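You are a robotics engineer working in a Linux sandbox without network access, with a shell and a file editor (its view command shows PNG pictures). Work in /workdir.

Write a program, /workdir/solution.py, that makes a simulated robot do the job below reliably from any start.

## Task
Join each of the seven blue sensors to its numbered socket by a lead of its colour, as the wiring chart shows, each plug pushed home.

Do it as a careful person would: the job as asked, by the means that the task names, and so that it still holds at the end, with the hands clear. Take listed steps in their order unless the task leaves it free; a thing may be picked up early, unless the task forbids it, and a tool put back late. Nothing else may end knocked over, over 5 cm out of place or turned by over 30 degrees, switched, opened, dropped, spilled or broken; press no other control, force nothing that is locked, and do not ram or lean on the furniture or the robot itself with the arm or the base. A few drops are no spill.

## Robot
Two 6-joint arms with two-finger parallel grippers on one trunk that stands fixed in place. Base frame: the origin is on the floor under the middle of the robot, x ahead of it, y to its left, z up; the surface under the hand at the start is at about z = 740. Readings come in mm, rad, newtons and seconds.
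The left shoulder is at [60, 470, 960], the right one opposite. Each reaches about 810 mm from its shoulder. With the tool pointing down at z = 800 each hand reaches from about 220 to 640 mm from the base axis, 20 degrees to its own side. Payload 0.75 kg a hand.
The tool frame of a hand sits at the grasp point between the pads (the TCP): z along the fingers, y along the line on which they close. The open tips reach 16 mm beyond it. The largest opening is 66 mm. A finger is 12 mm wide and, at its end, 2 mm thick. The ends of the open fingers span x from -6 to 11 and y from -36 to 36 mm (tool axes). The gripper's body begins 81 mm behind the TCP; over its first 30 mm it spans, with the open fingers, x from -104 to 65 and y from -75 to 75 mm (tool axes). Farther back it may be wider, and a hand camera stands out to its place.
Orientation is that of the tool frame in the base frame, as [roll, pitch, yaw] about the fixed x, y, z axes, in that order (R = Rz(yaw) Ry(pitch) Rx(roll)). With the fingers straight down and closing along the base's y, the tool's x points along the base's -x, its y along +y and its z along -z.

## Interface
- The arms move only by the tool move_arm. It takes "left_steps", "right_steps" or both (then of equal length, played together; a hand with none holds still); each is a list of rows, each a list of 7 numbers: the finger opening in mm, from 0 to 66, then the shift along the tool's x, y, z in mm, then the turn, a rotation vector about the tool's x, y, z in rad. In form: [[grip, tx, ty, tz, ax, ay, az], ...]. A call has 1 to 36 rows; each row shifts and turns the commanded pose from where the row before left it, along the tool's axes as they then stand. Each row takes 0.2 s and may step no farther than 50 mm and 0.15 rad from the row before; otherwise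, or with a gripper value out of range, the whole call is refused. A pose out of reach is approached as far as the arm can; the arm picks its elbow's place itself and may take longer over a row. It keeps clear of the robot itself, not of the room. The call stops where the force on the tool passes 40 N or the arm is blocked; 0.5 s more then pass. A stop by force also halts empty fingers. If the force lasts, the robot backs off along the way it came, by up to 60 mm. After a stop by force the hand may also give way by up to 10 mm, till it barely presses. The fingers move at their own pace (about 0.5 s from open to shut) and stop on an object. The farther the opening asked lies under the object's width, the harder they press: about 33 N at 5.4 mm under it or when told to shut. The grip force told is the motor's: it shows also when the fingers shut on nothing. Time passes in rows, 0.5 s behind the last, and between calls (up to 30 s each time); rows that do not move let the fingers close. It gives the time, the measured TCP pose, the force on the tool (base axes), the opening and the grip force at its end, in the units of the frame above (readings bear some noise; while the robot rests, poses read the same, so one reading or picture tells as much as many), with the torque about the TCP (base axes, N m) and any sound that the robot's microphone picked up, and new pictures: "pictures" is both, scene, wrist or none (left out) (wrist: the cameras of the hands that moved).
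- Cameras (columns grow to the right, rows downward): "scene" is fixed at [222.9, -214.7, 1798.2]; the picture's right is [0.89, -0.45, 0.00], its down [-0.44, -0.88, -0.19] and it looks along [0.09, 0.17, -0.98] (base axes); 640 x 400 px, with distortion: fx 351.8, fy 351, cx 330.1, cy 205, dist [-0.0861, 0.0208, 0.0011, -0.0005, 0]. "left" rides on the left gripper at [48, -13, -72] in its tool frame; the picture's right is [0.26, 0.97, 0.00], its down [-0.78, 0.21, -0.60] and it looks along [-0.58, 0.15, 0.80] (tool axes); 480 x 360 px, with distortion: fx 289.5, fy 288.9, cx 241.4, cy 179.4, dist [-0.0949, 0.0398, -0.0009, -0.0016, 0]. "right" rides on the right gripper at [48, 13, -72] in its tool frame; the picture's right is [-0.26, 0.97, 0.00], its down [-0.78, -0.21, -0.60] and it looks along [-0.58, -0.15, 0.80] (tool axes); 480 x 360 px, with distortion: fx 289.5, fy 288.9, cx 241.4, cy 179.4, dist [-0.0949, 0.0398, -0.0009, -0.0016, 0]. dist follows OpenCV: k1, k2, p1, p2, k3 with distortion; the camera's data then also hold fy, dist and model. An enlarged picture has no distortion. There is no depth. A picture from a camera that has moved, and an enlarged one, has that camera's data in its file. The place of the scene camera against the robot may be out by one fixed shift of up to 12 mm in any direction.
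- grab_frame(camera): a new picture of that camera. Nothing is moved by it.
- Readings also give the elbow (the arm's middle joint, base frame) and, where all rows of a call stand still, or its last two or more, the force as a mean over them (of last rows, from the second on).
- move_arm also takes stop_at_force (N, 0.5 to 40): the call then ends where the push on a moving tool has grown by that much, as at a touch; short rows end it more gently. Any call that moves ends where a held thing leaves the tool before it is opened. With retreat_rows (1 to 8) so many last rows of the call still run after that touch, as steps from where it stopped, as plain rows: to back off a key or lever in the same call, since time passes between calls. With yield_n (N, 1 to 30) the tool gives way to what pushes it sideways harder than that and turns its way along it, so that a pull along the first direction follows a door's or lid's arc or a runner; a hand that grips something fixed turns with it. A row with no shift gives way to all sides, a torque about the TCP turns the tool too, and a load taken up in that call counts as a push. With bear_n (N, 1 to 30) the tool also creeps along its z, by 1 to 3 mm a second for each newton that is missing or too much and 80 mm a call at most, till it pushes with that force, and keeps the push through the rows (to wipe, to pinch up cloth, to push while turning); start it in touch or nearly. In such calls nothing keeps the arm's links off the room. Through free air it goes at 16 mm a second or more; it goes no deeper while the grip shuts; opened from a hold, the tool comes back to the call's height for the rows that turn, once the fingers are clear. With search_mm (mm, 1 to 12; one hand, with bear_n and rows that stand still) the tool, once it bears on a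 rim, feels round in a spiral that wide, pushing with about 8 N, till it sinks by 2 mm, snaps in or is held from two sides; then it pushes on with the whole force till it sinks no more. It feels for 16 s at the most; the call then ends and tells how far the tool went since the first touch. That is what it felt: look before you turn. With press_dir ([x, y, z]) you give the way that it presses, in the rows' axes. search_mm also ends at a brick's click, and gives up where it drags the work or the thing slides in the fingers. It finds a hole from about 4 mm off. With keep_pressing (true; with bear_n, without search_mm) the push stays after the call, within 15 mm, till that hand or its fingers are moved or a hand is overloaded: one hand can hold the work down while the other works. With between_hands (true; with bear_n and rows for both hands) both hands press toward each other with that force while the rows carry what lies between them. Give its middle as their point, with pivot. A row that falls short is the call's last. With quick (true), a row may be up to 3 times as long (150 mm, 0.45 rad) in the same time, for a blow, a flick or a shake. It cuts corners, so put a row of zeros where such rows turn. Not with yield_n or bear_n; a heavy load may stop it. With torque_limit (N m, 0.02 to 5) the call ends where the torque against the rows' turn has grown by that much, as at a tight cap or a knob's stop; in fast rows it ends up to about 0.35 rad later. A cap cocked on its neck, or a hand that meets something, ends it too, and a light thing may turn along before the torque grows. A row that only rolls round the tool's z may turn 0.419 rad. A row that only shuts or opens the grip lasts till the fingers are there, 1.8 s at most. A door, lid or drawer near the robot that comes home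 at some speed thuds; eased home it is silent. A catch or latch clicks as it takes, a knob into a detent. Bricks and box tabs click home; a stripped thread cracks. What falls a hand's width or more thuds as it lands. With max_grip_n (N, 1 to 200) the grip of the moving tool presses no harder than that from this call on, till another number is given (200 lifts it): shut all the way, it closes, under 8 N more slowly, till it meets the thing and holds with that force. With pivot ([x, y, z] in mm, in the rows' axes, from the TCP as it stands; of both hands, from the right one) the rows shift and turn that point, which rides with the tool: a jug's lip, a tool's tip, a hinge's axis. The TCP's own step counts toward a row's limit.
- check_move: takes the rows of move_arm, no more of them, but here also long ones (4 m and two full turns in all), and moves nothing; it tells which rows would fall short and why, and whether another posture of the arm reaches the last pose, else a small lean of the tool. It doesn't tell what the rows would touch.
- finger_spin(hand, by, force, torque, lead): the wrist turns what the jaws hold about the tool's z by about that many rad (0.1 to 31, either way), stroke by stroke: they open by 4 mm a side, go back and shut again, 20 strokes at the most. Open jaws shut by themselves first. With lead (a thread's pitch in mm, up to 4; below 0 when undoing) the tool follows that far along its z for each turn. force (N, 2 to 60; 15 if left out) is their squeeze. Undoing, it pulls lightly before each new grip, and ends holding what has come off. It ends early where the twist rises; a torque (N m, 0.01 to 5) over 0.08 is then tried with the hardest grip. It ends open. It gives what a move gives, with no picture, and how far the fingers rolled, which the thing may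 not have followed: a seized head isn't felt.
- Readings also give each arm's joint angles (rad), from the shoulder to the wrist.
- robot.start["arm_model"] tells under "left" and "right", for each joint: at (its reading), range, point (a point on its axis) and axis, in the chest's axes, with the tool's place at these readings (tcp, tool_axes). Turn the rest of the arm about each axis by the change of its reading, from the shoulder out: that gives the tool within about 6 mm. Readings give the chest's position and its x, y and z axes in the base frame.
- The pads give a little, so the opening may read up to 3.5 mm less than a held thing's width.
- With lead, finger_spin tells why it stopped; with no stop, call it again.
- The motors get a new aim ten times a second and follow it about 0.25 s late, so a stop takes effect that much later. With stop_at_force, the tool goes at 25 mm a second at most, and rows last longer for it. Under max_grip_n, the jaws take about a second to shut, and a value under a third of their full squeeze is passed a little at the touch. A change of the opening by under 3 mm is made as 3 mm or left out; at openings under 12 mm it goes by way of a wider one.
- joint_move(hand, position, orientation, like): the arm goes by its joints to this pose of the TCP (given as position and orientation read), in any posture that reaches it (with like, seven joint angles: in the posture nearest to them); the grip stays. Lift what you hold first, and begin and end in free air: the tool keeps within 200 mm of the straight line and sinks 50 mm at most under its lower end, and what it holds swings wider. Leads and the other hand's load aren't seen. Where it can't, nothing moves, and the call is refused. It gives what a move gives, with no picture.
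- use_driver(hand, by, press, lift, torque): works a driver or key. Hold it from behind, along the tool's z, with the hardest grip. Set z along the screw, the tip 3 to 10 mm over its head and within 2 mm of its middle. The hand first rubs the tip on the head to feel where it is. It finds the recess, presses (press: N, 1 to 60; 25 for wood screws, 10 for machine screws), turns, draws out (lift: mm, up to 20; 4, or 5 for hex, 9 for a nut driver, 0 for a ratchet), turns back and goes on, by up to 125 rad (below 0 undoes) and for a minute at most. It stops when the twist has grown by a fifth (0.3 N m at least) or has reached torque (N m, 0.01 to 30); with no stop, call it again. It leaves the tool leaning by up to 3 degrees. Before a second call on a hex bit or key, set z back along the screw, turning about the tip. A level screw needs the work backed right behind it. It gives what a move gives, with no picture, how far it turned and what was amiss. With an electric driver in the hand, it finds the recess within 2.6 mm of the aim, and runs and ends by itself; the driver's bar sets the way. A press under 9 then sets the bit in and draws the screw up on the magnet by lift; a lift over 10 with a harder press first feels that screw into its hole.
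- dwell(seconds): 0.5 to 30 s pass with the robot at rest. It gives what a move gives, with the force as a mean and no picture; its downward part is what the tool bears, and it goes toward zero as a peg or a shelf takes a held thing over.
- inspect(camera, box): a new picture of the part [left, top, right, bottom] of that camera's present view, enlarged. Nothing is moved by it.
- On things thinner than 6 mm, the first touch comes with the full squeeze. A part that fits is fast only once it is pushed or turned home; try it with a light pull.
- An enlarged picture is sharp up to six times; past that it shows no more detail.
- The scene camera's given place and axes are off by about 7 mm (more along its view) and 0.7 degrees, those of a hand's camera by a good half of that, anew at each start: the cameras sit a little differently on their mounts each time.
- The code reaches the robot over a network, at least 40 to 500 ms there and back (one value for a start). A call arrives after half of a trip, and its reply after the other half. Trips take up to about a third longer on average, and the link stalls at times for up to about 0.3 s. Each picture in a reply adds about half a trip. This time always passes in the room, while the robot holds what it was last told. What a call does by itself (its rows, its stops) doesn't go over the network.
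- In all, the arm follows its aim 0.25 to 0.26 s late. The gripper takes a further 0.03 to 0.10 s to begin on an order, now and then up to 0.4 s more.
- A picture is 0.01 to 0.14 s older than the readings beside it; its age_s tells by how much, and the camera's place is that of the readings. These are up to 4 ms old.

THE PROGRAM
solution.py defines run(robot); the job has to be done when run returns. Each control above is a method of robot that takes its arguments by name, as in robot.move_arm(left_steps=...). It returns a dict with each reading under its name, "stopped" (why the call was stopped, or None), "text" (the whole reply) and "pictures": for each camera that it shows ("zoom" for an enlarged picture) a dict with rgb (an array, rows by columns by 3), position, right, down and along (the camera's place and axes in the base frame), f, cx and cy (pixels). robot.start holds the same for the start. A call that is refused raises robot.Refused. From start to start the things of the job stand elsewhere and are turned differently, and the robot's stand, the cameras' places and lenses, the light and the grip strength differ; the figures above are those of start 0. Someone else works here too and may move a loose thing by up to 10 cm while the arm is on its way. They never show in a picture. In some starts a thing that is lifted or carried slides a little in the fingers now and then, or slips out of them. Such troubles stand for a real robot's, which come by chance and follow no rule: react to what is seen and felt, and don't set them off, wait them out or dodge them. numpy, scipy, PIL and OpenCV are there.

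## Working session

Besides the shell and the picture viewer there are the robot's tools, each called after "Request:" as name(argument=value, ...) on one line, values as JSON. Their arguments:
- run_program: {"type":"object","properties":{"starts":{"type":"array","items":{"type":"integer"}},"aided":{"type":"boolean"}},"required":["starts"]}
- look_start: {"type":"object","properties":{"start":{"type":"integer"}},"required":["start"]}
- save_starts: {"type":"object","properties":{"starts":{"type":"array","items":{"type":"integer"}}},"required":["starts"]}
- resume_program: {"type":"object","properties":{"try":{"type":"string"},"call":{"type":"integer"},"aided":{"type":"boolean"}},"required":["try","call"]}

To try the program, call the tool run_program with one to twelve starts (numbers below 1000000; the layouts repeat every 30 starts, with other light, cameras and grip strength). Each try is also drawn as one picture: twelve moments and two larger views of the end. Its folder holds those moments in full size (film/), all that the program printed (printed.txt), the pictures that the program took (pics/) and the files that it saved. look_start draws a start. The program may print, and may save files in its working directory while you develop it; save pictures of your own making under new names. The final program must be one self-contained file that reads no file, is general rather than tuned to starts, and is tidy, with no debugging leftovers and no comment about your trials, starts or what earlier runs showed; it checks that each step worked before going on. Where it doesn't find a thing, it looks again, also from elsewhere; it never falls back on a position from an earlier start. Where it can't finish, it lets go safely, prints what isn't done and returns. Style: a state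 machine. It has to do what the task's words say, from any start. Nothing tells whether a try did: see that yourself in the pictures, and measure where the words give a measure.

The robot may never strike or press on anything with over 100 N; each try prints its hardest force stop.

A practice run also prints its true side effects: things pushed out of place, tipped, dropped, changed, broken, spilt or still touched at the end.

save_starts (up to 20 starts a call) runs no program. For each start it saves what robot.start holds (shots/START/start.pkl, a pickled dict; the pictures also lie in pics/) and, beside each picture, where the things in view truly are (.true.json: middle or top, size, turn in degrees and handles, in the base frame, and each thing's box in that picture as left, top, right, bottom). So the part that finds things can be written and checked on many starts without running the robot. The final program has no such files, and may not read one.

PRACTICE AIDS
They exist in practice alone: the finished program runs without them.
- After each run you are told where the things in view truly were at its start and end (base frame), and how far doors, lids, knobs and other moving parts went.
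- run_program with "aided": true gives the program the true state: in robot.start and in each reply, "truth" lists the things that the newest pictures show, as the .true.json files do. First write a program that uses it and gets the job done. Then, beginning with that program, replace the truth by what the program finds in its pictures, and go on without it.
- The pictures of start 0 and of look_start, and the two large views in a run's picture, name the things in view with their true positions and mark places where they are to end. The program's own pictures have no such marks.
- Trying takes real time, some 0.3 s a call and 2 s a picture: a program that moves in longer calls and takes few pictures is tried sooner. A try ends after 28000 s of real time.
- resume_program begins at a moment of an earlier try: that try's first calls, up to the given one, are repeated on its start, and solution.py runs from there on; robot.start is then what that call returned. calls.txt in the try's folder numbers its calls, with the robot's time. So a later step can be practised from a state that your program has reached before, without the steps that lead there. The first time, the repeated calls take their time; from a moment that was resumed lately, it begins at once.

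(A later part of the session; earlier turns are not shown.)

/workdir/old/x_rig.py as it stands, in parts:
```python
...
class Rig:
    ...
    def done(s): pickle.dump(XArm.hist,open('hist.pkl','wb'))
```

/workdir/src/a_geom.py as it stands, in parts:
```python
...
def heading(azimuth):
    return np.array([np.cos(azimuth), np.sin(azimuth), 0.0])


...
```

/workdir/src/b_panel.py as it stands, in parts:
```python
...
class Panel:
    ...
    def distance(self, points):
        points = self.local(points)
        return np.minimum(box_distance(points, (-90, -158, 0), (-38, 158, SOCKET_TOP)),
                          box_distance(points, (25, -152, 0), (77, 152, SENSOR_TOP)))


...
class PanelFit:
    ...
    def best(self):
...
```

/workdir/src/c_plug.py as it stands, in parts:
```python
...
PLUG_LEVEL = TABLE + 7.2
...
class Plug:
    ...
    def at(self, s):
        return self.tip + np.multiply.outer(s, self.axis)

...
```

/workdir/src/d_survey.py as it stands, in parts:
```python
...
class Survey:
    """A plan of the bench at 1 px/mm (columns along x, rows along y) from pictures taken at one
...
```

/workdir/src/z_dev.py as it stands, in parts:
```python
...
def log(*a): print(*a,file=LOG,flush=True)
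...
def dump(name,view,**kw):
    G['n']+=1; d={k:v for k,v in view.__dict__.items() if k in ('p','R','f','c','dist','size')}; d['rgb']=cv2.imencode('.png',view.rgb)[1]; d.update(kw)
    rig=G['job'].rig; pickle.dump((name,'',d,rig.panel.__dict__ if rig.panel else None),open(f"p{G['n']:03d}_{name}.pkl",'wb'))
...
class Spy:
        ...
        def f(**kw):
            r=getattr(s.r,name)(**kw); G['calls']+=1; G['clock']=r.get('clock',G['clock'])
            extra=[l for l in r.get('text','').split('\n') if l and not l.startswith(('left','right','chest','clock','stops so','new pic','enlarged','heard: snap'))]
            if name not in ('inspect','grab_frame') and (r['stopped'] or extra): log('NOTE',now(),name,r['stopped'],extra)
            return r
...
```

```bash
cd /workdir && cat t19.py; ls runs/048_start92*/ | grep '^p' | tr '\n' ' ' | cut -c1-2500; grep -n '^   p[0-9]\|==\|peck\|SETBACK' runs/048_start92*/log.txt | sed -n '/CHOSE 5/,$p' | head -0; awk '/CHOSE 5/,/CHOSE 6/' runs/048_start92*/log.txt | grep -v 'cand\|push' | cut -c1-150 | head -70
```

```text
from dev import *
import os
ims=[]
for a in sys.argv[2:]:
    s,ns=a.split(':')
    for n in ns.split(','):
        v=lv(glob.glob(f'runs/{sys.argv[1]}_start{s}/p{int(n):03d}_*.pkl')[0])
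        k=int(os.environ.get("W",316))/v.size[0]; im=cv2.resize(v.rgb[:,:,::-1],None,fx=k,fy=k,interpolation=cv2.INTER_AREA)
        if hasattr(v,'guess'): drawplug(im,v,mkplug(v.best or v.guess),k,(0,0,255) if v.best else (255,0,255))
        cv2.putText(im,f'{s} {n} '+(f'{v.best[3]:.2f}' if getattr(v,'best',None) else ''),(4,16),0,.5,(0,255,0),2); ims.append(im)
sheet(ims,"v/a.png",int(os.environ.get("C",6)))
p002_plug.pkl p003_plug.pkl p004_plug.pkl p005_plug.pkl p006_plug.pkl p007_plug.pkl p008_s.pkl p009_plug.pkl p010_plug.pkl p011_plug.pkl p012_plug.pkl p013_plug.pkl p014_plug.pkl p015_plug.pkl p016_plug.pkl p017_plug.pkl p018_s.pkl p020_plug.pkl p021_plug.pkl p022_plug.pkl p023_plug.pkl p024_plug.pkl p025_plug.pkl p026_s.pkl p027_plug.pkl p028_plug.pkl p029_plug.pkl p030_plug.pkl p031_plug.pkl p032_plug.pkl p033_plug.pkl p034_plug.pkl p035_plug.pkl p036_s.pkl p038_plug.pkl p039_plug.pkl p040_plug.pkl p041_plug.pkl p042_plug.pkl p043_plug.pkl p044_plug.pkl p045_s.pkl p046_plug.pkl p047_plug.pkl p048_plug.pkl p049_plug.pkl p050_plug.pkl p051_plug.pkl p052_plug.pkl p053_plug.pkl p054_plug.pkl p055_fail.pkl p056_s.pkl p058_plug.pkl p059_plug.pkl p060_plug.pkl p061_plug.pkl p062_plug.pkl p063_plug.pkl p064_s.pkl p065_plug.pkl p066_plug.pkl p067_plug.pkl p068_plug.pkl p069_plug.pkl p070_plug.pkl p071_plug.pkl p072_plug.pkl p073_plug.pkl p074_s.pkl p076_plug.pkl p077_plug.pkl p078_plug.pkl p079_plug.pkl p080_plug.pkl p081_plug.pkl p082_plug.pkl p083_plug.pkl p084_s.pkl p085_plug.pkl p086_plug.pkl p087_fail.pkl p088_fail.pkl p089_fail.pkl p090_plug.pkl p091_plug.pkl p092_x.pkl p093_x.pkl p094_x.pkl p095_s.pkl p096_plug.pkl p097_plug.pkl p098_plug.pkl p099_plug.pkl p100_plug.pkl p101_s.pkl p102_plug.pkl p103_plug.pkl p104_plug.pkl p105_plug.pkl p106_plug.pkl p107_plug.pkl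 p108_plug.pkl p109_plug.pkl p110_plug.pkl p111_s.pkl p113_plug.pkl p114_plug.pkl p115_plug.pkl p116_plug.pkl p117_plug.pkl p118_plug.pkl p119_plug.pkl p120_plug.pkl p121_s.pkl p122_plug.pkl p123_plug.pkl p124_plug.pkl p125_plug.pkl p126_plug.pkl p127_plug.pkl p128_plug.pkl p129_plug.pkl p130_plug.pkl p131_s.pkl p133_plug.pkl p134_plug.pkl p135_plug.pkl p136_plug.pkl p137_plug.pkl p138_plug.pkl p139_s.pkl p140_plug.pkl p141_plug.pkl p142_plug.pkl p143_plug.pkl p144_plug.pkl p145_plug.pkl p146_plug.pkl p147_plug.pkl p148_plug.pkl p149_s.pkl p150_s.pkl pics printed.txt 
CHOSE 5 right 0.0 left 66.0 black [570.2 143.3 747.2] [80.0 0.00 0.00]
== pick_up t898#464
   p076
down [0.65 0.65 0.98]
shut left 2.4 [-63.2 -1.00 21.5] [0.99 -0.01 -0.17]
== hang_lead t938#477
== take_hanging t962#481
take 0.0 [0.82 0.57 0.00]
   p077
watch t970#484 [305.9 -4.4 957.0] [0.07 0.06 1.00] 0.78 [41.0 -6.3 -314.1]
   p078
watch t972#486 [309.2 1.7 957.5] [0.06 0.04 1.00] 0.69 [44.4 -0.36 -313.9]
   p079
watch t978#488 [308.2 -5.3 958.0] [0.06 0.06 1.00] 0.76 [43.7 -7.4 -314.0]
   p080
watch t984#490 [308.9 -7.3 958.6] [0.06 0.07 1.00] 0.69 [44.5 -9.5 -314.0]
   p081
watch t988#492 [307.8 -5.8 958.6] [0.04 0.05 1.00] 0.93 [43.8 -8.2 -314.1]
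   p082
watch t990#494 [307.8 -5.6 958.8] [0.04 0.05 1.00] 0.92 [43.7 -8.1 -314.1]
shut right 12.9 [28.4 1.29 21.7] [-0.84 0.00 -0.55]
   p083
held right 12.9 [29.1 -0.20 22.1] [-0.84 0.01 -0.54] 0.8
== plug_sensor t995#498
   p085
held right 12.9 [29.1 -0.20 22.1] [-0.84 0.01 -0.54] 0.39
sight right 63 [-0.02 0.03 -0.52 0.17 -0.15 0.02]
sight right 103 [0.03 -0.06 -0.30 0.13 -0.08 0.07]
   p086
held right 12.9 [29.1 -0.22 22.1] [-0.84 0.01 -0.54] 0
  peck 12 [0.00 0.00 0.00] [0.02 0.42 -1.7]
shut right 15.0 [27.2 1.41 22.3] [-0.83 -0.00 -0.55]
shut right 15.7 [26.7 -0.20 21.9] [-0.84 -0.01 -0.55]
   p090
held right 15.7 [26.7 -0.20 21.9] [-0.84 -0.01 -0.55] 0.21
   p091
held right 15.7 [26.7 -0.20 21.9] [-0.84 -0.01 -0.55] 0.37
NOTE t1072#547 move_arm stopped in row 4 (right hand): the force on the tool passed its limit at 40 N (the readings are from after the stop); the comm
SETBACK the arm was stopped (stopped in row 4 (right hand): the force on the tool passed its limit at 40 N (the readings are from after the stop); the
   p094
== recover t1072#550
== hang_lead t1074#551
NOTE t1078#552 move_arm None ['heard: pop']
== take_hanging t1088#556
take 0.0 [0.82 0.57 0.00]
   p096
watch t1097#559 [302.4 -9.2 943.1] [-0.11 -0.06 0.99] 0.84 [35.8 -10.2 -328.2]
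   p097
watch t1100#561 [302.3 -9.3 943.4] [-0.11 -0.06 0.99] 0.83 [35.7 -10.2 -328.0]
   p098
watch t1103#563 [297.2 -14.0 943.6] [-0.12 -0.06 0.99] 0.88 [30.6 -14.9 -328.0]
   p099
watch t1105#565 [297.9 -12.8 943.8] [-0.12 -0.07 0.99] 0.9 [31.2 -13.4 -327.7]
shut right 12.9 [27.4 -0.42 22.1] [-0.84 0.00 -0.55]
   p100
held right 12.9 [27.4 0.24 22.7] [-0.84 -0.01 -0.55] 0.75
== plug_sensor t1109#569
   p102
held right 12.9 [27.5 -0.09 22.5] [-0.84 0.01 -0.55] 0.8
sight right 74 [-0.01 -0.36 -0.44 0.20 -0.12 -0.01]
sight right 92 [0.25 0.01 -0.05 -0.02 -0.00 0.02]
   p103
held right 12.9 [27.5 -0.09 22.5] [-0.84 0.01 -0.55] 0.56
  peck 12 [0.00 0.00 0.00] [-0.08 0.10 -1.8]
SEATED 12 right black [0.59 0.02 -11.1]
== hand_over t1157#592
take 0.0 [0.94 0.34 0.00]
   p104
watch t1170#597 [327.0 -158.6 966.8] [0.05 -0.02 1.00] 0.94 [-2.4 -9.4 -36.6]
   p105
```

```bash
cd /workdir && W=460 C=4 python3 t19.py 048 92:74,84,85,86,87,88,89,90,92,93,94,95 && echo ok
```

```text
ok
```

View /workdir/v/a.png

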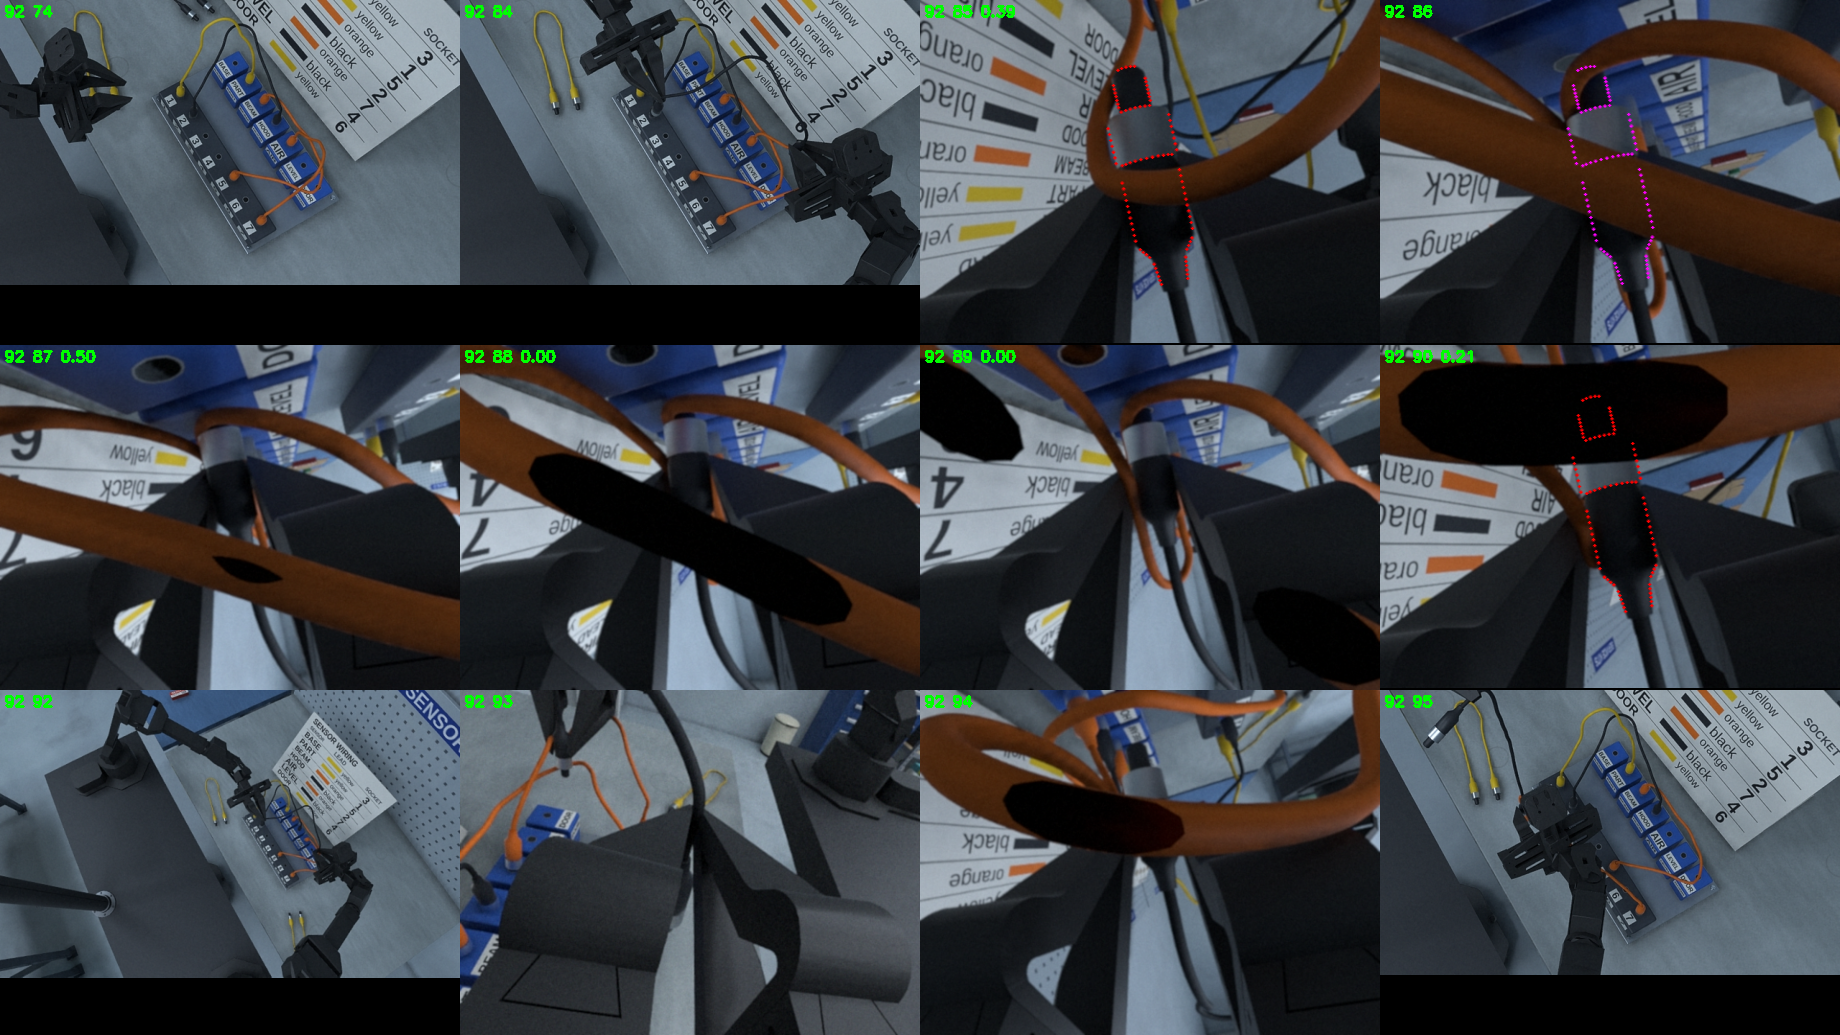

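```bash
cd /workdir && cat > t31.py <<'E'
import sys,glob,re,collections
st=collections.defaultdict(lambda:[0,0,0,[]])
for run in sys.argv[1:]:
  for d in sorted(glob.glob(f'runs/{run}_start*')):
    L=open(d+'/log.txt').read().split('\n'); s=d.split('start')[1]
    cur=None;n=0;r=0; done=[]
    for l in L:
        m=re.match(r'  peck (\d+)',l)
        if m: cur=int(m[1]); n+=1
        if l.startswith('shut') and cur is not None: r+=1
        if l.startswith('SEATED'):
            hand=l.split()[2][0]; k=('S%d'%(cur-7) if cur>=7 else 'k%d'%(cur+1))+hand
            if cur>=7: k+='*' if not done else ''; done.append(cur)
            st[k][0]+=1; st[k][1]+=n>1; st[k][2]+=r>0
            if n>1 or r: st[k][3].append(f'{s}:{n}p{r}r')
            cur=None;n=r=0
for k in sorted(st): print(k,st[k][:3],*st[k][3])
E
python3 t31.py 045 046 047 048; for d in runs/04[678]_start*; do echo -n "${d##*start}:$(grep CHOSE $d/log.txt | awk '{printf "%s%s",$2,substr($3,1,1)}') "; done
```

```text
S0l [20, 1, 1] 91:2p2r
S0l* [2, 0, 0]
S0r* [3, 1, 0] 85:2p0r
S1l [17, 1, 1] 72:2p1r
S1l* [2, 0, 0]
S1r [5, 0, 0]
S1r* [2, 0, 0]
S2l [7, 2, 0] 81:2p0r 86:2p0r
S2r [9, 0, 0]
S2r* [10, 1, 1] 96:2p2r
S3l [3, 0, 0]
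S3l* [4, 1, 0] 74:2p0r
S3r [19, 1, 0] 73:2p0r
S4r [22, 1, 0] 89:2p0r
S4r* [3, 0, 0]
S5r [24, 6, 6] 73:2p1r 75:4p9r 86:1p1r 87:2p0r 88:2p2r 92:2p3r 95:2p2r
S6r [24, 1, 1] 73:3p1r
k1l [19, 1, 0] 73:2p0r
k1r [7, 1, 0] 88:2p0r
k2l [7, 0, 0]
k2r [19, 0, 0]
k3l [22, 0, 0]
k3r [3, 0, 0]
k4r [24, 3, 1] 79:2p0r 85:2p0r 91:2p2r
k5l [7, 0, 0]
k5r [19, 3, 0] 79:2p0r 85:2p0r 96:3p0r
k6r [24, 6, 0] 76:2p0r 79:3p0r 85:2p0r 90:2p0r 91:2p0r 96:2p0r
k7r [25, 8, 1] 78:4p0r 80:2p0r 81:4p0r 82:2p0r 92:1p1r 93:2p0r 94:3p0r 95:2p0r 96:2p0r
74:3l4r5r6r2l1l0l0l 75:1r2r3r4r0l5r5r6r 76:4r3l5r6r2l1l0l 77:0l1r2r3r4r5r6r 78:1l2r3r4r0l5r6r 79:0r1r2r3r4r5r6r 80:2r1l3r4r0l5r6r 81:3l2l1l0l4r5r6r 82:1r2r3r0l4r5r6r 83:3l4r2l1l0l5r6r 84:3l2l1l4r5r0l6r 85:0r1r2r3r4r5r6r 86:4r5r3l6r2l1l 87:4r3l2l1l0l5r5r6r 88:0l1r2r3r4r5r6r 89:1l2r3r4r0l 90:2r3r1l0l4r5r6r 91:2r3r1l0l4r5r6r 92:2r3r4r1l5r6r0l 93:2r3r4r5r1l6r0l 94:2r1l3r0l4r5r6r 95:2r3r1l0l4r5r6r 96:1r2r1l3r4r0l5r6r 97:0r1r2r3r 
```

```bash
cd /workdir && cat dev.py; cat t30.py; cat sv.py; ls runs/048_start97*/pics | wc -l; ls runs/048_start97*/pics | sed -n '1,12p'; ls runs/048_start97*/ | grep -v '^p[0-9]\|^c[0-9]'; grep -h "survey\|leads\|CHOSE" runs/048_start97*/log.txt | cut -c1-150
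```

```text
import glob,pickle,sys,json,time
for _f in sorted(glob.glob('src/[a-w]_*.py')): exec(compile(open(_f).read(),_f,'exec'))
from util import sheet
np.set_printoptions(precision=2,suppress=True,linewidth=200)
def lv(f):
    t=pickle.load(open(f,'rb')); v=View.__new__(View); v.__dict__=t[2]; v.name=f.split('/')[-1][1:-4]; v.cam=t[1]
    if v.rgb.ndim<3: v.rgb=cv2.imdecode(v.rgb,1)
    if t[3] is not None: v.panel=Panel(t[3]['p'],t[3]['yaw'])
    return v
def views(run,*pats):
    run=sorted(glob.glob('runs/'+run+'*'))[-1]
    return [lv(f) for f in sorted(f for p in pats for f in glob.glob(f'{run}/p[0-9][0-9][0-9]*_{p}.pkl'))]
def canvas(v,k=2): return cv2.resize(v.rgb[:,:,::-1],None,fx=k,fy=k,interpolation=cv2.INTER_CUBIC)
def dots(im,px,k=2,col=(0,0,255),r=1):
    for u in np.reshape(px,(-1,2)):
        if np.isfinite(u).all() and abs(u).max()<5000: cv2.circle(im,tuple(((u+.5)*k*8-4).astype(int).tolist()),r*8,col,-1,cv2.LINE_AA,3)
def drawplug(im,v,p,k=2,col=(0,0,255)): dots(im,v.project(plug_edges(p,v.p)[0]),k,col)
def jac(h,q):
    a=forward(h,q); return np.stack([pose_change(a,forward(h,q+s))/1e-5 for s in 1e-5*np.eye(6)],1)
def plane(x,y,z,res):
    X,Y=np.meshgrid(np.arange(x[1],x[0],-res),np.arange(y[1],y[0],-res),indexing='ij'); return np.stack([X,Y,np.full(X.shape,float(z))],-1)
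S19=[31,34,35,37,41,43,47,48,51,55,56,57]

def log(*a): print(*a)
def keep(*a): pass
def mkplug(t): return t and Plug(*t)
from dev import *
ims=[]
for L in map(int,sys.argv[1].split(',')):
    ds=[d for d in sorted(glob.glob('runs/04[5-9]_start*')) if int(d.split('start')[1])%30==L] or [d for d in sorted(glob.glob('runs/038_start*')) if int(d.split('start')[1])%30==L]
    im=cv2.imread(sorted(glob.glob(ds[-1]+'/s[0-9]*.jpg'))[0])[20:,50:-50]
    im=np.hstack([im[:,:370],im[:,-370:]]); k=.52; im=cv2.resize(im,None,fx=k,fy=k,interpolation=cv2.INTER_AREA); cv2.putText(im,f'{L}',(170,16),0,.6,(0,255,0),2); ims.append(im)
sheet(ims,'v/a.png',5); print('ok')
from dev import *
# sv.py RUN S:n,n ...  survey pictures
import os
ims=[]
for a in sys.argv[2:]:
    s,ns=a.split(':')
    for n in ns.split(','):
        f=sorted(glob.glob(f'runs/{sys.argv[1]}_start{s}/s[0-9]*.jpg'))[int(n)]
        im=cv2.imread(f)[40:-20,40:-40]; k=float(os.environ.get('K',.62)); im=cv2.resize(im,None,fx=k,fy=k,interpolation=cv2.INTER_AREA); cv2.putText(im,f'{s} {f[-8:-4]}',(4,16),0,.5,(0,255,0),2); ims.append(im)
sheet(ims,'v/a.png',int(os.environ.get('C',3))); print('ok')
388
000_left.json
000_left.png
000_right.json
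000_right.png
000_scene.json
000_scene.png
006_scene.json
006_scene.png
007_zoom.json
007_zoom.png
011_left.json
011_left.png
calls.txt
film
film.png
log.txt
pics
printed.txt
s001.jpg
s021.jpg
s041.jpg
s062.jpg
s081.jpg
s082.jpg
s083.jpg
s084.jpg
s085.jpg
s087.jpg
s088.jpg
s089.jpg
s090.jpg
s091.jpg
s093.jpg
s094.jpg
s095.jpg
s096.jpg
s097.jpg
solution.py
leads b2<o1 y2 o2<y4 o2<b1 y2 y2<b1 b2<y1
survey 4.0 s001 y0.89 y0.89 y0.87 y0.84 o0.84 y0.83 o0.83 o0.83 o0.82 y0.78 b0.77 b0.76 b0.75 b0.75 y0.41
CHOSE 0 right 4.0 right 31.0 yellow [523.4 -301.0 747.2] [55.0 0.00 0.00]
leads b2<y1 y2 o2<b1 y2<b1 o2<y4 b2<o1
survey 12.0 s021 y0.89 y0.89 y0.87 y0.84 b0.83 o0.83 o0.82 o0.82 b0.76 b0.76 b0.75 y0.41 o0.35
CHOSE 1 right 12.0 right 31.0 yellow [353.5 -293.2 747.2] [55.0 0.00 0.00]
leads b1<o1 y2 o2<b1 y1 o2<y4
survey 10.0 s041 y0.89 y0.87 o0.85 o0.83 o0.83 b0.76 y0.65 o0.52 y0.42 y0.37
CHOSE 2 right 10.0 left 66.0 orange [351.4 78.8 747.2] [80.0 0.00 0.00]
leads o2<b1 b2<o1
survey 2.0 s062 o0.83 b0.74 b0.74 o0.58 y0.35
CHOSE 3 right 2.0 left 66.0 black [538.0 134.9 747.2] [80.0 0.00 0.00]
leads y1
survey inf s081 y0.36
leads
survey inf s082 
leads
survey inf s083 y0.47
leads
survey inf s084 
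leads
survey inf s085 o0.49 b0.47
leads o1 y1<o1
survey inf s087 y0.36 o0.36
leads
survey inf s088 
leads
survey inf s089 
leads
survey inf s090 
leads
survey inf s091 b0.40
leads y1
survey inf s093 y0.36
leads
survey inf s094 
leads
survey inf s095 y0.44
leads b1
survey inf s096 b0.34
leads
survey inf s097 b0.45
```

```bash
cd /workdir && K=.85 C=2 python3 sv.py 048 97:0,2,3,4
```

```text
ok
```

View /workdir/v/a.png

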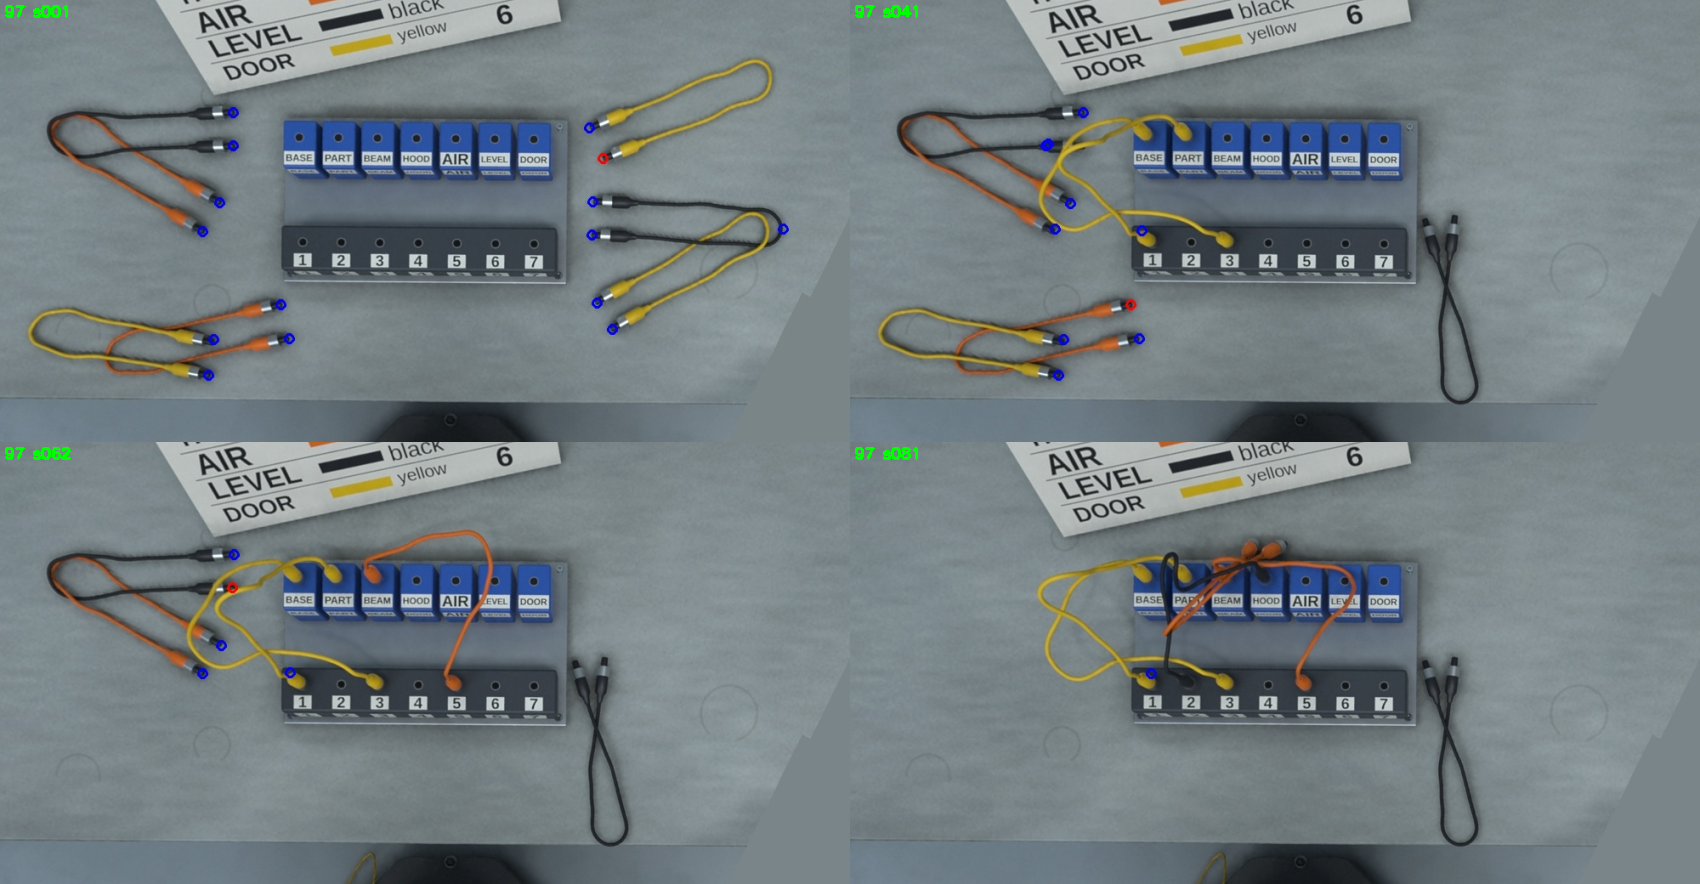

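```bash
cd /workdir && awk '/CHOSE 3/,/SEATED 10/' runs/048_start97*/log.txt | grep -v 'cand\|push' | cut -c1-130 | head -30; W=460 C=4 python3 t19.py 048 97:63,64,65,66,67,68,69,70 && echo ok
```

```text
CHOSE 3 right 2.0 left 66.0 black [538.0 134.9 747.2] [80.0 0.00 0.00]
== pick_up t624#357
   p063
down [1.00 0.17 2.9]
shut left 2.8 [-62.2 -0.81 23.2] [0.98 -0.00 -0.17]
== hang_lead t654#371
== take_hanging t677#375
take 0.0 [0.82 0.57 0.00]
   p064
   p065
watch t690#380 [287.2 19.7 980.4] [0.03 -0.04 1.00] 0.77 [20.5 18.6 -288.9]
   p066
watch t694#382 [286.6 19.8 980.2] [0.03 -0.04 1.00] 0.75 [19.9 18.6 -289.3]
   p067
watch t697#384 [289.8 18.6 982.1] [0.02 -0.04 1.00] 0.81 [23.2 17.5 -287.7]
   p068
watch t699#386 [288.8 20.1 982.1] [0.03 -0.04 1.00] 0.75 [22.2 18.9 -287.8]
shut right 13.3 [28.2 1.5 21.9] [-0.84 -0.00 -0.55]
   p069
held right 13.3 [28.3 0.09 23.9] [-0.83 0.00 -0.55] 0.73
== plug_sensor t703#390
   p071
held right 13.3 [28.3 0.01 24.0] [-0.84 0.01 -0.55] 0.58
sight right 64 [0.26 0.12 -0.85 0.16 -0.13 0.13]
sight right 82 [0.22 -0.34 -0.30 0.16 -0.20 0.09]
   p072
held right 13.3 [28.2 -0.01 24.2] [-0.84 0.01 -0.54] 0.69
  peck 10 [0.00 0.00 0.00] [0.78 0.43 -0.87]
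SEATED 10 right black [0.36 -0.38 -10.9]
ok
```

View /workdir/v/a.png

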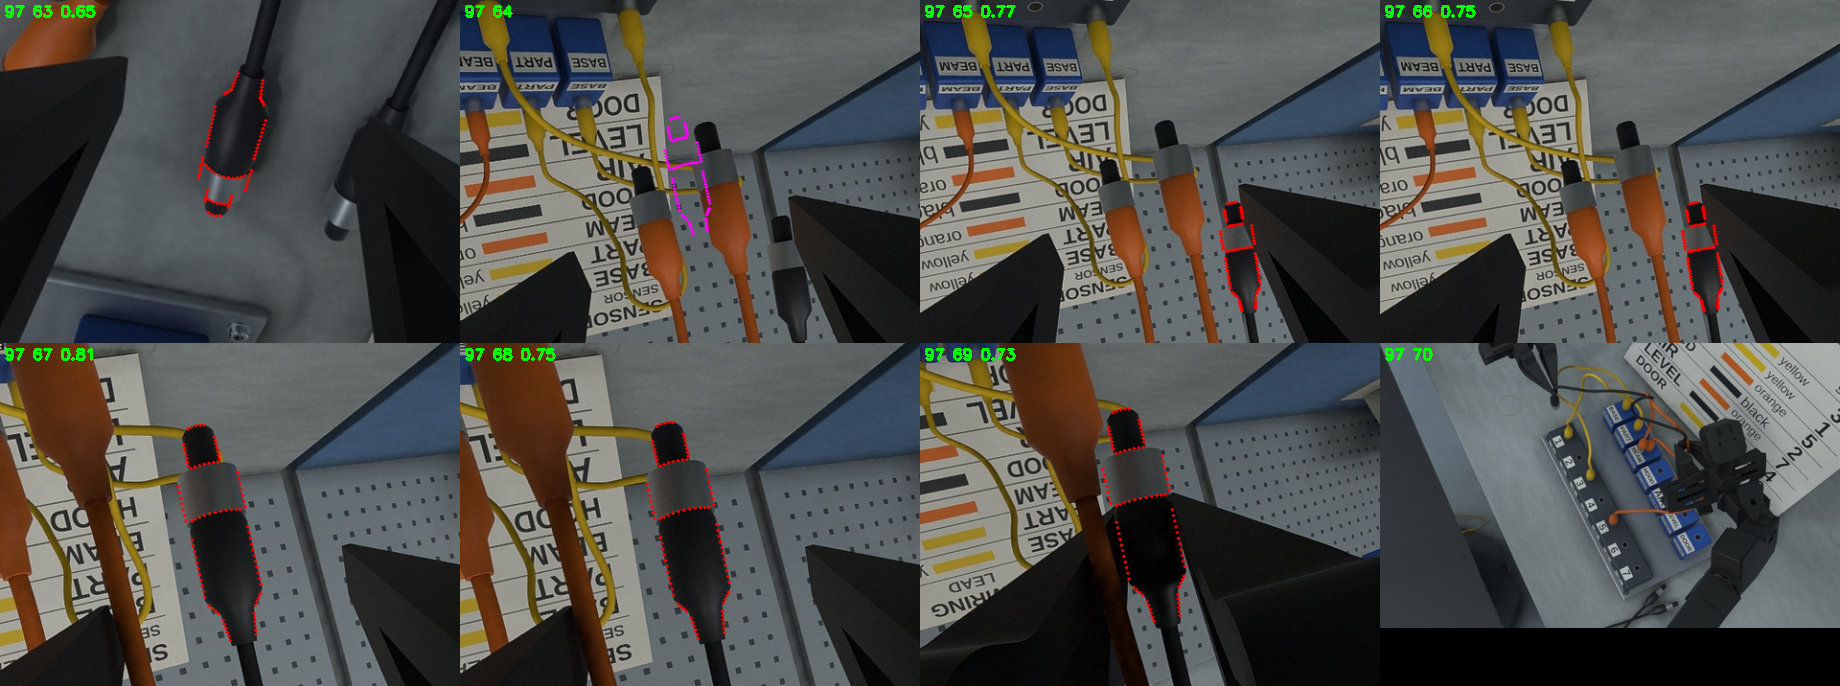

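```bash
cd /workdir && python3 t30.py 0,2,4,5,7,10,11,13,14,17,21,22,23,25,26
```

```text
ok
```

View /workdir/v/a.png

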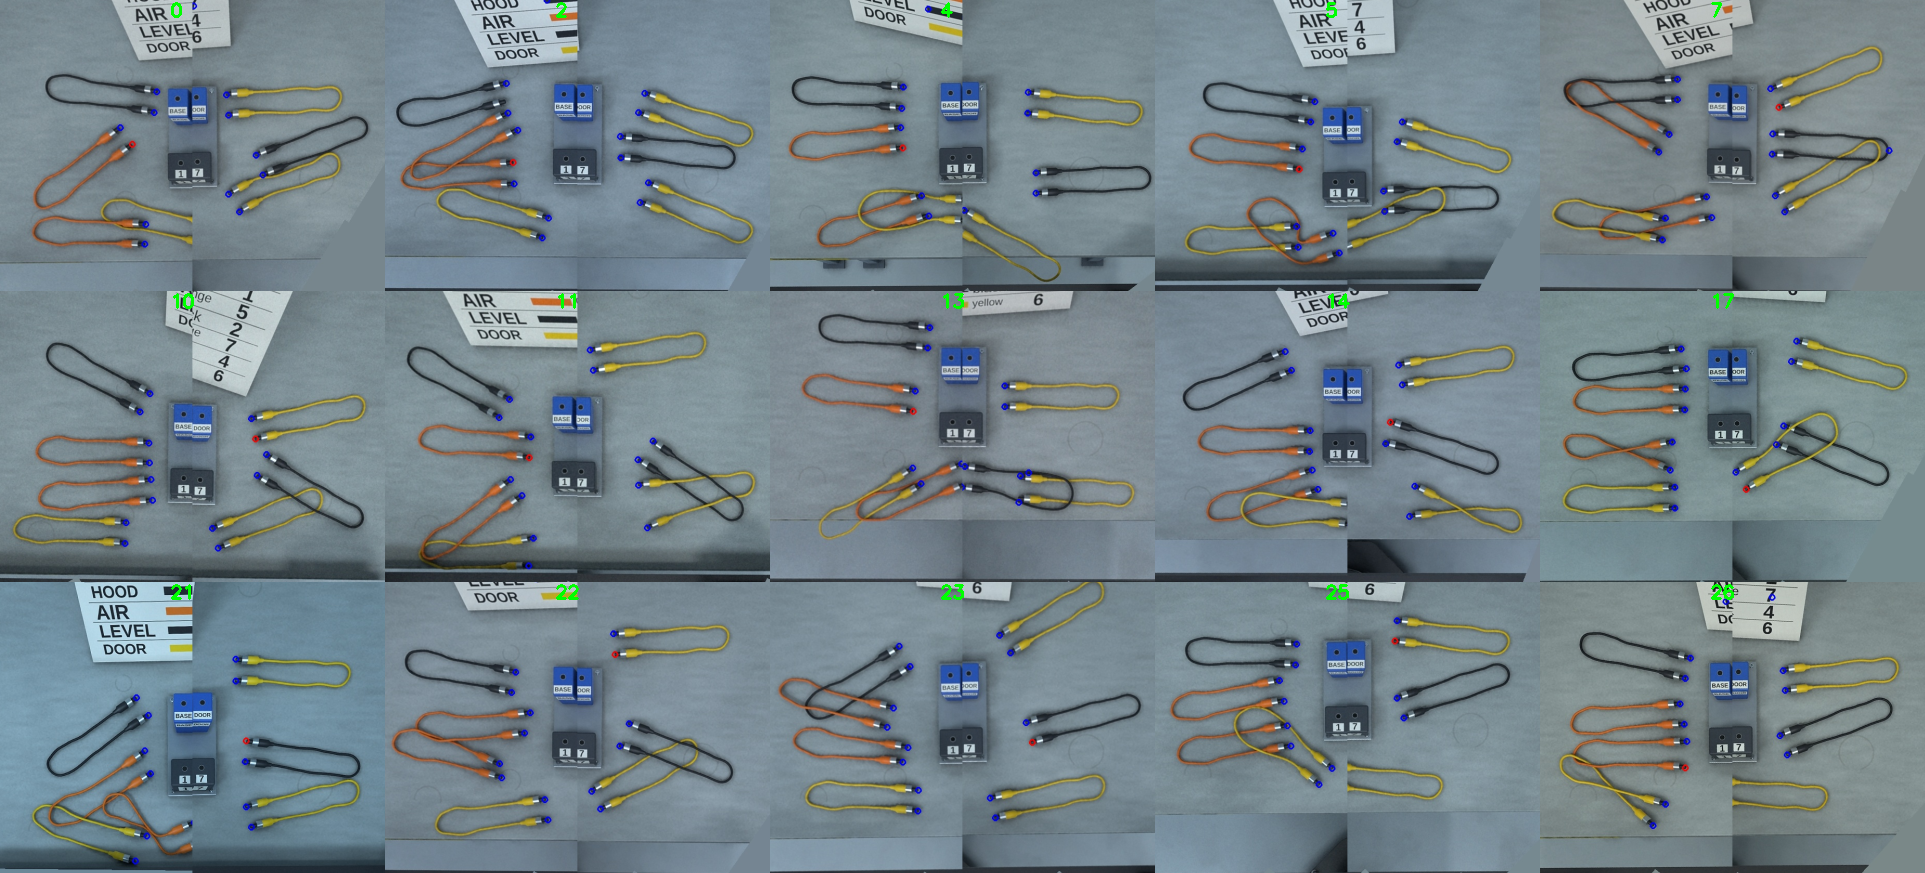

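```bash
cd /workdir && cat >> dev.py <<'E'
class JView:
    def __init__(s,f,py):
        s.rgb=np.ascontiguousarray(cv2.imread(f)[::-1,::-1].transpose(1,0,2)[:,:,::-1]); s.low=np.array([170,py-540.]); s.size=np.array(s.rgb.shape[1::-1]); s.p=np.array([222.,-215,1798])
    def project(s,P): return P[...,:2]-s.low
def jsurvey(f):
    import re
    L=open(f.rsplit('/',1)[0]+'/log.txt').read(); py=float(re.search(r'panel \[\s*(\S+)\s+(\S+)',L)[2]); v=JView(f,py)
    return Survey([v],v.low,v.low+v.size)
E
cat > t32.py <<'E'
from dev import *
S=jsurvey(glob.glob(f'runs/{sys.argv[1]}*/s{sys.argv[2]}.jpg')[0])
x,y=np.meshgrid(np.arange(S.size[0]),np.arange(S.size[1])); points=np.dstack([x+S.low[0],y+S.low[1],np.full(x.shape,PLUG_LEVEL)])
axes=[heading(a) for a in np.arange(36)*np.pi/18]
colour='black'
solid=cv2.blur(S.finder.maps[colour],(9,9))[::3,::3]>0.7
print(solid.sum())
for r in S.finder.best(colour,points[::3,::3][solid],axes,60): print(round(r.score,2),r.tip[:2].round(),end='; ')
print([(p.colour,round(p.score,2)) for p in S.plugs])
cv2.imwrite('v/a.png',(np.hstack([S.finder.maps['black'],S.rgb[:,:,1]/255.]).T[::-1,::-1]*255).astype(np.uint8))
E
python3 t32.py 048_start97 081
```

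```text
217
0.47 [691. -38.]; 0.42 [684.  11.]; 0.39 [688. -20.]; 0.38 [697. -65.]; 0.25 [685.  -8.]; 0.24 [ 428. -270.]; 0.24 [ 355. -297.]; 0.23 [ 430. -305.]; 0.22 [ 396. -295.]; 0.17 [173. 441.]; 0.15 [746.  19.]; 0.14 [746.  63.]; 0.14 [173. 391.]; 0.13 [173. 429.]; 0.12 [550.  24.]; 0.12 [ 421. -304.]; [('yellow', 0.44), ('orange', 0.36)]
```

```bash
cd /workdir && cat >> t32.py <<'E'
c=(np.array([400,-290])-S.low).astype(int); sl=np.s_[c[1]-70:c[1]+70,c[0]-70:c[0]+70]
sh=cv2.medianBlur(cv2.cvtColor(S.rgb,cv2.COLOR_RGB2GRAY),61)
ims=[S.rgb[sl][:,:,::-1],np.dstack([(S.finder.maps['black'][sl]*255).astype(np.uint8)]*3),np.dstack([sh[sl]]*3)]
cv2.imwrite('v/a.png',cv2.resize(np.hstack([i.transpose(1,0,2)[::-1,::-1] for i in ims]),None,fx=3,fy=3,interpolation=cv2.INTER_CUBIC))
E
python3 t32.py 048_start97 081 >/dev/null && echo ok
```

```text
ok
```

View /workdir/v/a.png

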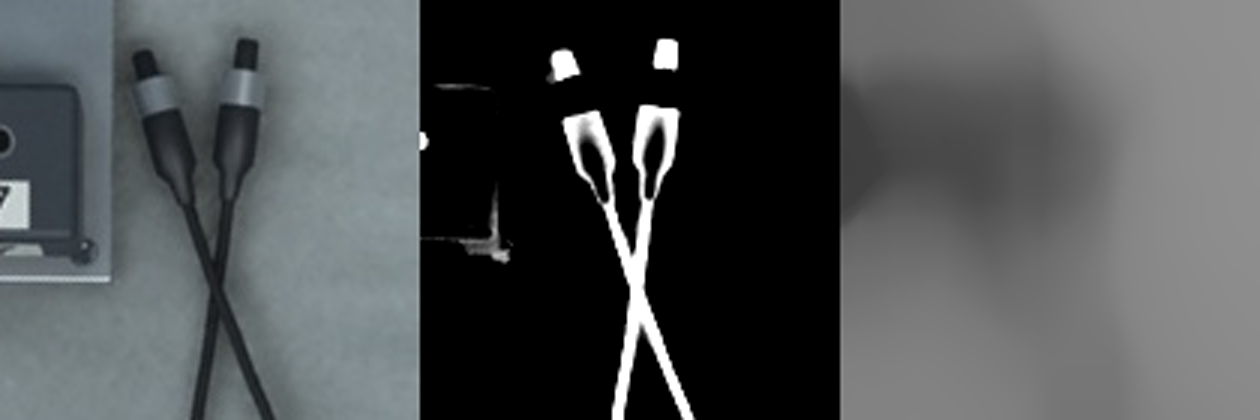

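```bash
cd /workdir && cat > t33.py <<'E'
from dev import *
import re
from multiprocessing import Pool
def items(runs):
    out=[]
    for r in runs:
        for d in sorted(glob.glob(f'runs/{r}_start*')):
            k=0; first=True
            for l in open(d+'/log.txt'):
                if l.startswith('SEATED') and int(l.split()[1])<7: k+=1
                if l.startswith('== choose'): first=True
                m=re.match(r'survey \S+ (s\d+)',l)
                if m and first: out.append((d+'/'+m[1]+'.jpg',k)); first=False
    return out
def one(it):
    f,k=it; cv2.setNumThreads(1); S=jsurvey(f); L=open(f.rsplit('/',1)[0]+'/log.txt').read(); m=re.search(r'panel \[\s*(\S+)\s+(\S+)\s+(\S+)\s*\]\s+(\S+)',L)
    P=Panel(np.array([float(m[i]) for i in (1,2,3)]),float(m[4]))
    pl=[p for p in S.plugs if P.distance(np.linspace(p.at(25.),S.p,60)).min()>3 and p.tip[0]<P.p[0]+200]
    return f,k,[(p.colour[0],round(p.score,2),*p.tip[:2].round()) for p in pl]
if __name__=='__main__':
    t=time.time(); R=Pool(2).map(one,items(sys.argv[2:])); pickle.dump(R,open(f'sv_{sys.argv[1]}.pk','wb'))
    miss=extra=weak=0; sc=[]
    for f,k,pl in R:
        n=sum(p[1]>.55 for p in pl); e=14-2*k; sc+=[p[1] for p in pl if p[0]=='b' and p[1]>.55]
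        miss+=max(e-n,0); extra+=max(n-e,0); weak+=len(pl)-n
        if n!=e: print(f[5:].replace('_start',':').replace('.jpg',''),n-e,end='; ')
    print('\n',len(R),'miss',miss,'extra',extra,'weak',weak,'black',np.percentile(sc,[2,10,50]),round(time.time()-t))
E
sed -n 1,45p src/b_panel.py; python3 t33.py old 047 048
```

```text
# ---------------------------------------------------------------- the panel

PITCH, ROW_GAP = 44.0, 115.0
SOCKET_TOP, SENSOR_TOP = TABLE + 38.0, TABLE + 52.0
# Holes 0-6 are the sockets and 7-13 the sensors, each from left to right, about the panel's middle.
HOLES = np.array([[(r - 0.5) * ROW_GAP, (3 - k) * PITCH, (SOCKET_TOP, SENSOR_TOP)[r]]
                  for r in (0, 1) for k in range(7)])


class Panel:
    def __init__(self, middle, yaw):
        self.p, self.R, self.yaw = np.array([middle[0], middle[1], 0.0]), rot(2, yaw), yaw
        self.holes = self.world(HOLES)

    def world(self, points):
        return np.asarray(points, float) @ self.R.T + self.p

    def local(self, points):
        return (np.asarray(points, float) - self.p) @ self.R

    def distance(self, points):
        points = self.local(points)
        return np.minimum(box_distance(points, (-90, -158, 0), (-38, 158, SOCKET_TOP)),
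                          box_distance(points, (25, -152, 0), (77, 152, SENSOR_TOP)))


def spot_panel(view):
    """The panel's rough place, from its row of blue sensors, or None."""
    r, g, b = np.moveaxis(cv2.blur(view.rgb, (2, 2)).astype(np.float32), -1, 0)
    blue = ramp((b - r) / (b + r + 10), 0.25, 0.45) * (b > 1.25 * g)
    sensors = HOLES[7:, None]
    on = (sensors + [[10, -10, 0], [10, 10, 0], [-7, -10, 0], [-7, 10, 0]]).reshape(-1, 3)
    off = np.vstack([sensors[:, 0] + [-23, 0, 0], sensors[:, 0] + [42, 0, 0], HOLES[:7]])
    ends = sensors[[0, 6]] + [[[10, 44, 0]], [[10, -44, 0]]]
    best = 0.45, None
    middles = lattice(np.array([480.0, 0, 0]), np.eye(3)[:2], (180, 300), (5, 5))
    for yaw in np.radians([0, -6, 6, -12, 12]):
        def share(points):
            return view.sample(middles[:, None] + points.reshape(-1, 3) @ rot(2, yaw).T, blue).mean(1)

        scores = share(on) - share(off) - 0.1 * share(ends)
        if scores.max() > best[0]:
            best = scores.max(), Panel(middles[scores.argmax()], yaw)
Still running in the background as job /tmp/bash_jobs.1000/332dfa0ff157 (pid 10502).
```

```bash
cd /workdir && top -bn1 | head -12
```

```text
top - 22:22:13 up  8:57,  0 users,  load average: 2.04, 1.80, 1.93
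Tasks: 84 total, 3 running, 81 sleep, 0 d-sleep, 0 stopped, 0 zombie
%Cpu(s): 85.4 us, 12.5 sy,  0.0 ni,  0.0 id,  0.0 wa,  0.0 hi,  0.0 si,  2.1 st 
MiB Mem :   3984.7 total,   1123.2 free,   2801.1 used,    322.7 buff/cache     
MiB Swap:      0.0 total,      0.0 free,      0.0 used.   1183.7 avail Mem 

  PID USER      PR  NI    VIRT    RES    SHR S  %CPU  %MEM     TIME+ COMMAND
10509 agent     20   0 1776316   1.3g  21368 R  96.0  33.8   9:32.37 python3.13
10510 agent     20   0 1575672   1.1g  21504 R  96.0  28.9   9:32.81 python3.13
    1 root      10 -10   63536  12496   9300 S   0.0   0.3   3:40.04 process_a+
    2 root      20   0       0      0      0 S   0.0   0.0   0:00.02 kthreadd
    3 root      20   0       0      0      0 S   0.0   0.0   0:00.00 pool_work+
```

```bash
cd /workdir && sleep 45; cat /tmp/bash_jobs.1000/332dfa0ff157/stdout | tail -3
```

```text
            best = scores.max(), Panel(middles[scores.argmax()], yaw)
047:78/s001 -10; 047:78/s022 -9; 047:78/s042 -7; 047:78/s060 -5; 047:78/s088 -3; 047:78/s106 -3; 047:78/s125 -2; 047:79/s001 -9; 047:79/s021 -7; 047:79/s041 -7; 047:79/s065 -5; 047:79/s083 -3; 047:79/s107 -1; 047:79/s128 -2; 047:80/s001 -6; 047:80/s019 -6; 047:80/s038 -5; 047:80/s056 -2; 047:80/s079 -2; 047:80/s097 -2; 047:80/s115 -1; 047:81/s001 -6; 047:81/s021 -5; 047:81/s042 -6; 047:81/s062 -6; 047:81/s080 -4; 047:81/s109 -2; 047:82/s001 -7; 047:82/s021 -7; 047:82/s040 -5; 047:82/s058 -4; 047:82/s076 -4; 047:82/s100 -2; 047:83/s001 -6; 047:83/s019 -6; 047:83/s040 -5; 047:83/s058 -7; 047:83/s080 -5; 047:83/s098 -4; 047:83/s120 -2; 047:84/s001 -8; 047:84/s019 -7; 047:84/s037 -8; 047:84/s055 -5; 047:84/s074 -5; 047:84/s092 -3; 047:84/s110 -1; 047:85/s001 -9; 047:85/s026 -6; 047:85/s048 -4; 047:85/s069 -6; 047:85/s087 -2; 047:85/s105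 -2; 048:86/s001 -12; 048:86/s024 -9; 048:86/s043 -8; 048:86/s064 -8; 048:86/s082 -6; 048:86/s103 -4; 048:86/s123 -2; 048:86/s129 -2; 048:86/s135 -2; 048:87/s001 -8; 048:87/s021 -9; 048:87/s041 -6; 048:87/s059 -6; 048:87/s077 -6; 048:87/s099 -4; 048:87/s131 -4; 048:87/s155 -2; 048:88/s001 -6; 048:88/s021 -4; 048:88/s049 -5; 048:88/s072 -6; 048:88/s093 -4; 048:88/s114 -4; 048:88/s137 -1; 048:89/s001 -8; 048:89/s021 -8; 048:89/s042 -7; 048:89/s060 -4; 048:89/s084 -3; 048:89/s102 -2; 048:89/s108 -1; 048:89/s114 -1; 048:90/s001 -7; 048:90/s021 -8; 048:90/s041 -6; 048:90/s063 -4; 048:90/s085 -2; 048:90/s109 -2; 048:91/s001 -8; 048:91/s019 -6; 048:91/s037 -7; 048:91/s055 -6; 048:91/s080 -6; 048:91/s104 -4; 048:91/s129 -2; 048:92/s001 -7; 048:92/s019 -9; 048:92/s037 -6; 048:92/s057 -3; 048:92/s075 -1; 048:92/s112 -1; 048:92/s132 -1; 048:93/s001 -5; 048:93/s019 -6; 048:93/s040 -5; 048:93/s062 -6; 048:93/s080 -3; 048:93/s100 -1; 048:93/s122 -1; 048:94/s001 -7; 048:94/s021 -7; 048:94/s039 -7; 048:94/s057 -4; 048:94/s075 -3; 048:94/s101 -3; 048:94/s119 -2; 048:95/s001 -8; 048:95/s021 -7; 048:95/s039 -7; 048:95/s057 -5; 048:95/s079 -3; 048:95/s102 -2; 048:96/s001 -11; 048:96/s045 -11; 048:96/s070 -7; 048:96/s089 -5; 048:96/s107 -4; 048:96/s130 -3; 048:96/s151 -3; 048:96/s172 -1; 048:97/s001 -6; 048:97/s021 -6; 048:97/s041 -4; 048:97/s062 -6; 048:97/s081 -6; 048:97/s087 -6; 048:97/s093 -6; 
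 145 miss 691 extra 0 weak 937 black [0.56 0.56 0.6 ] 690
```

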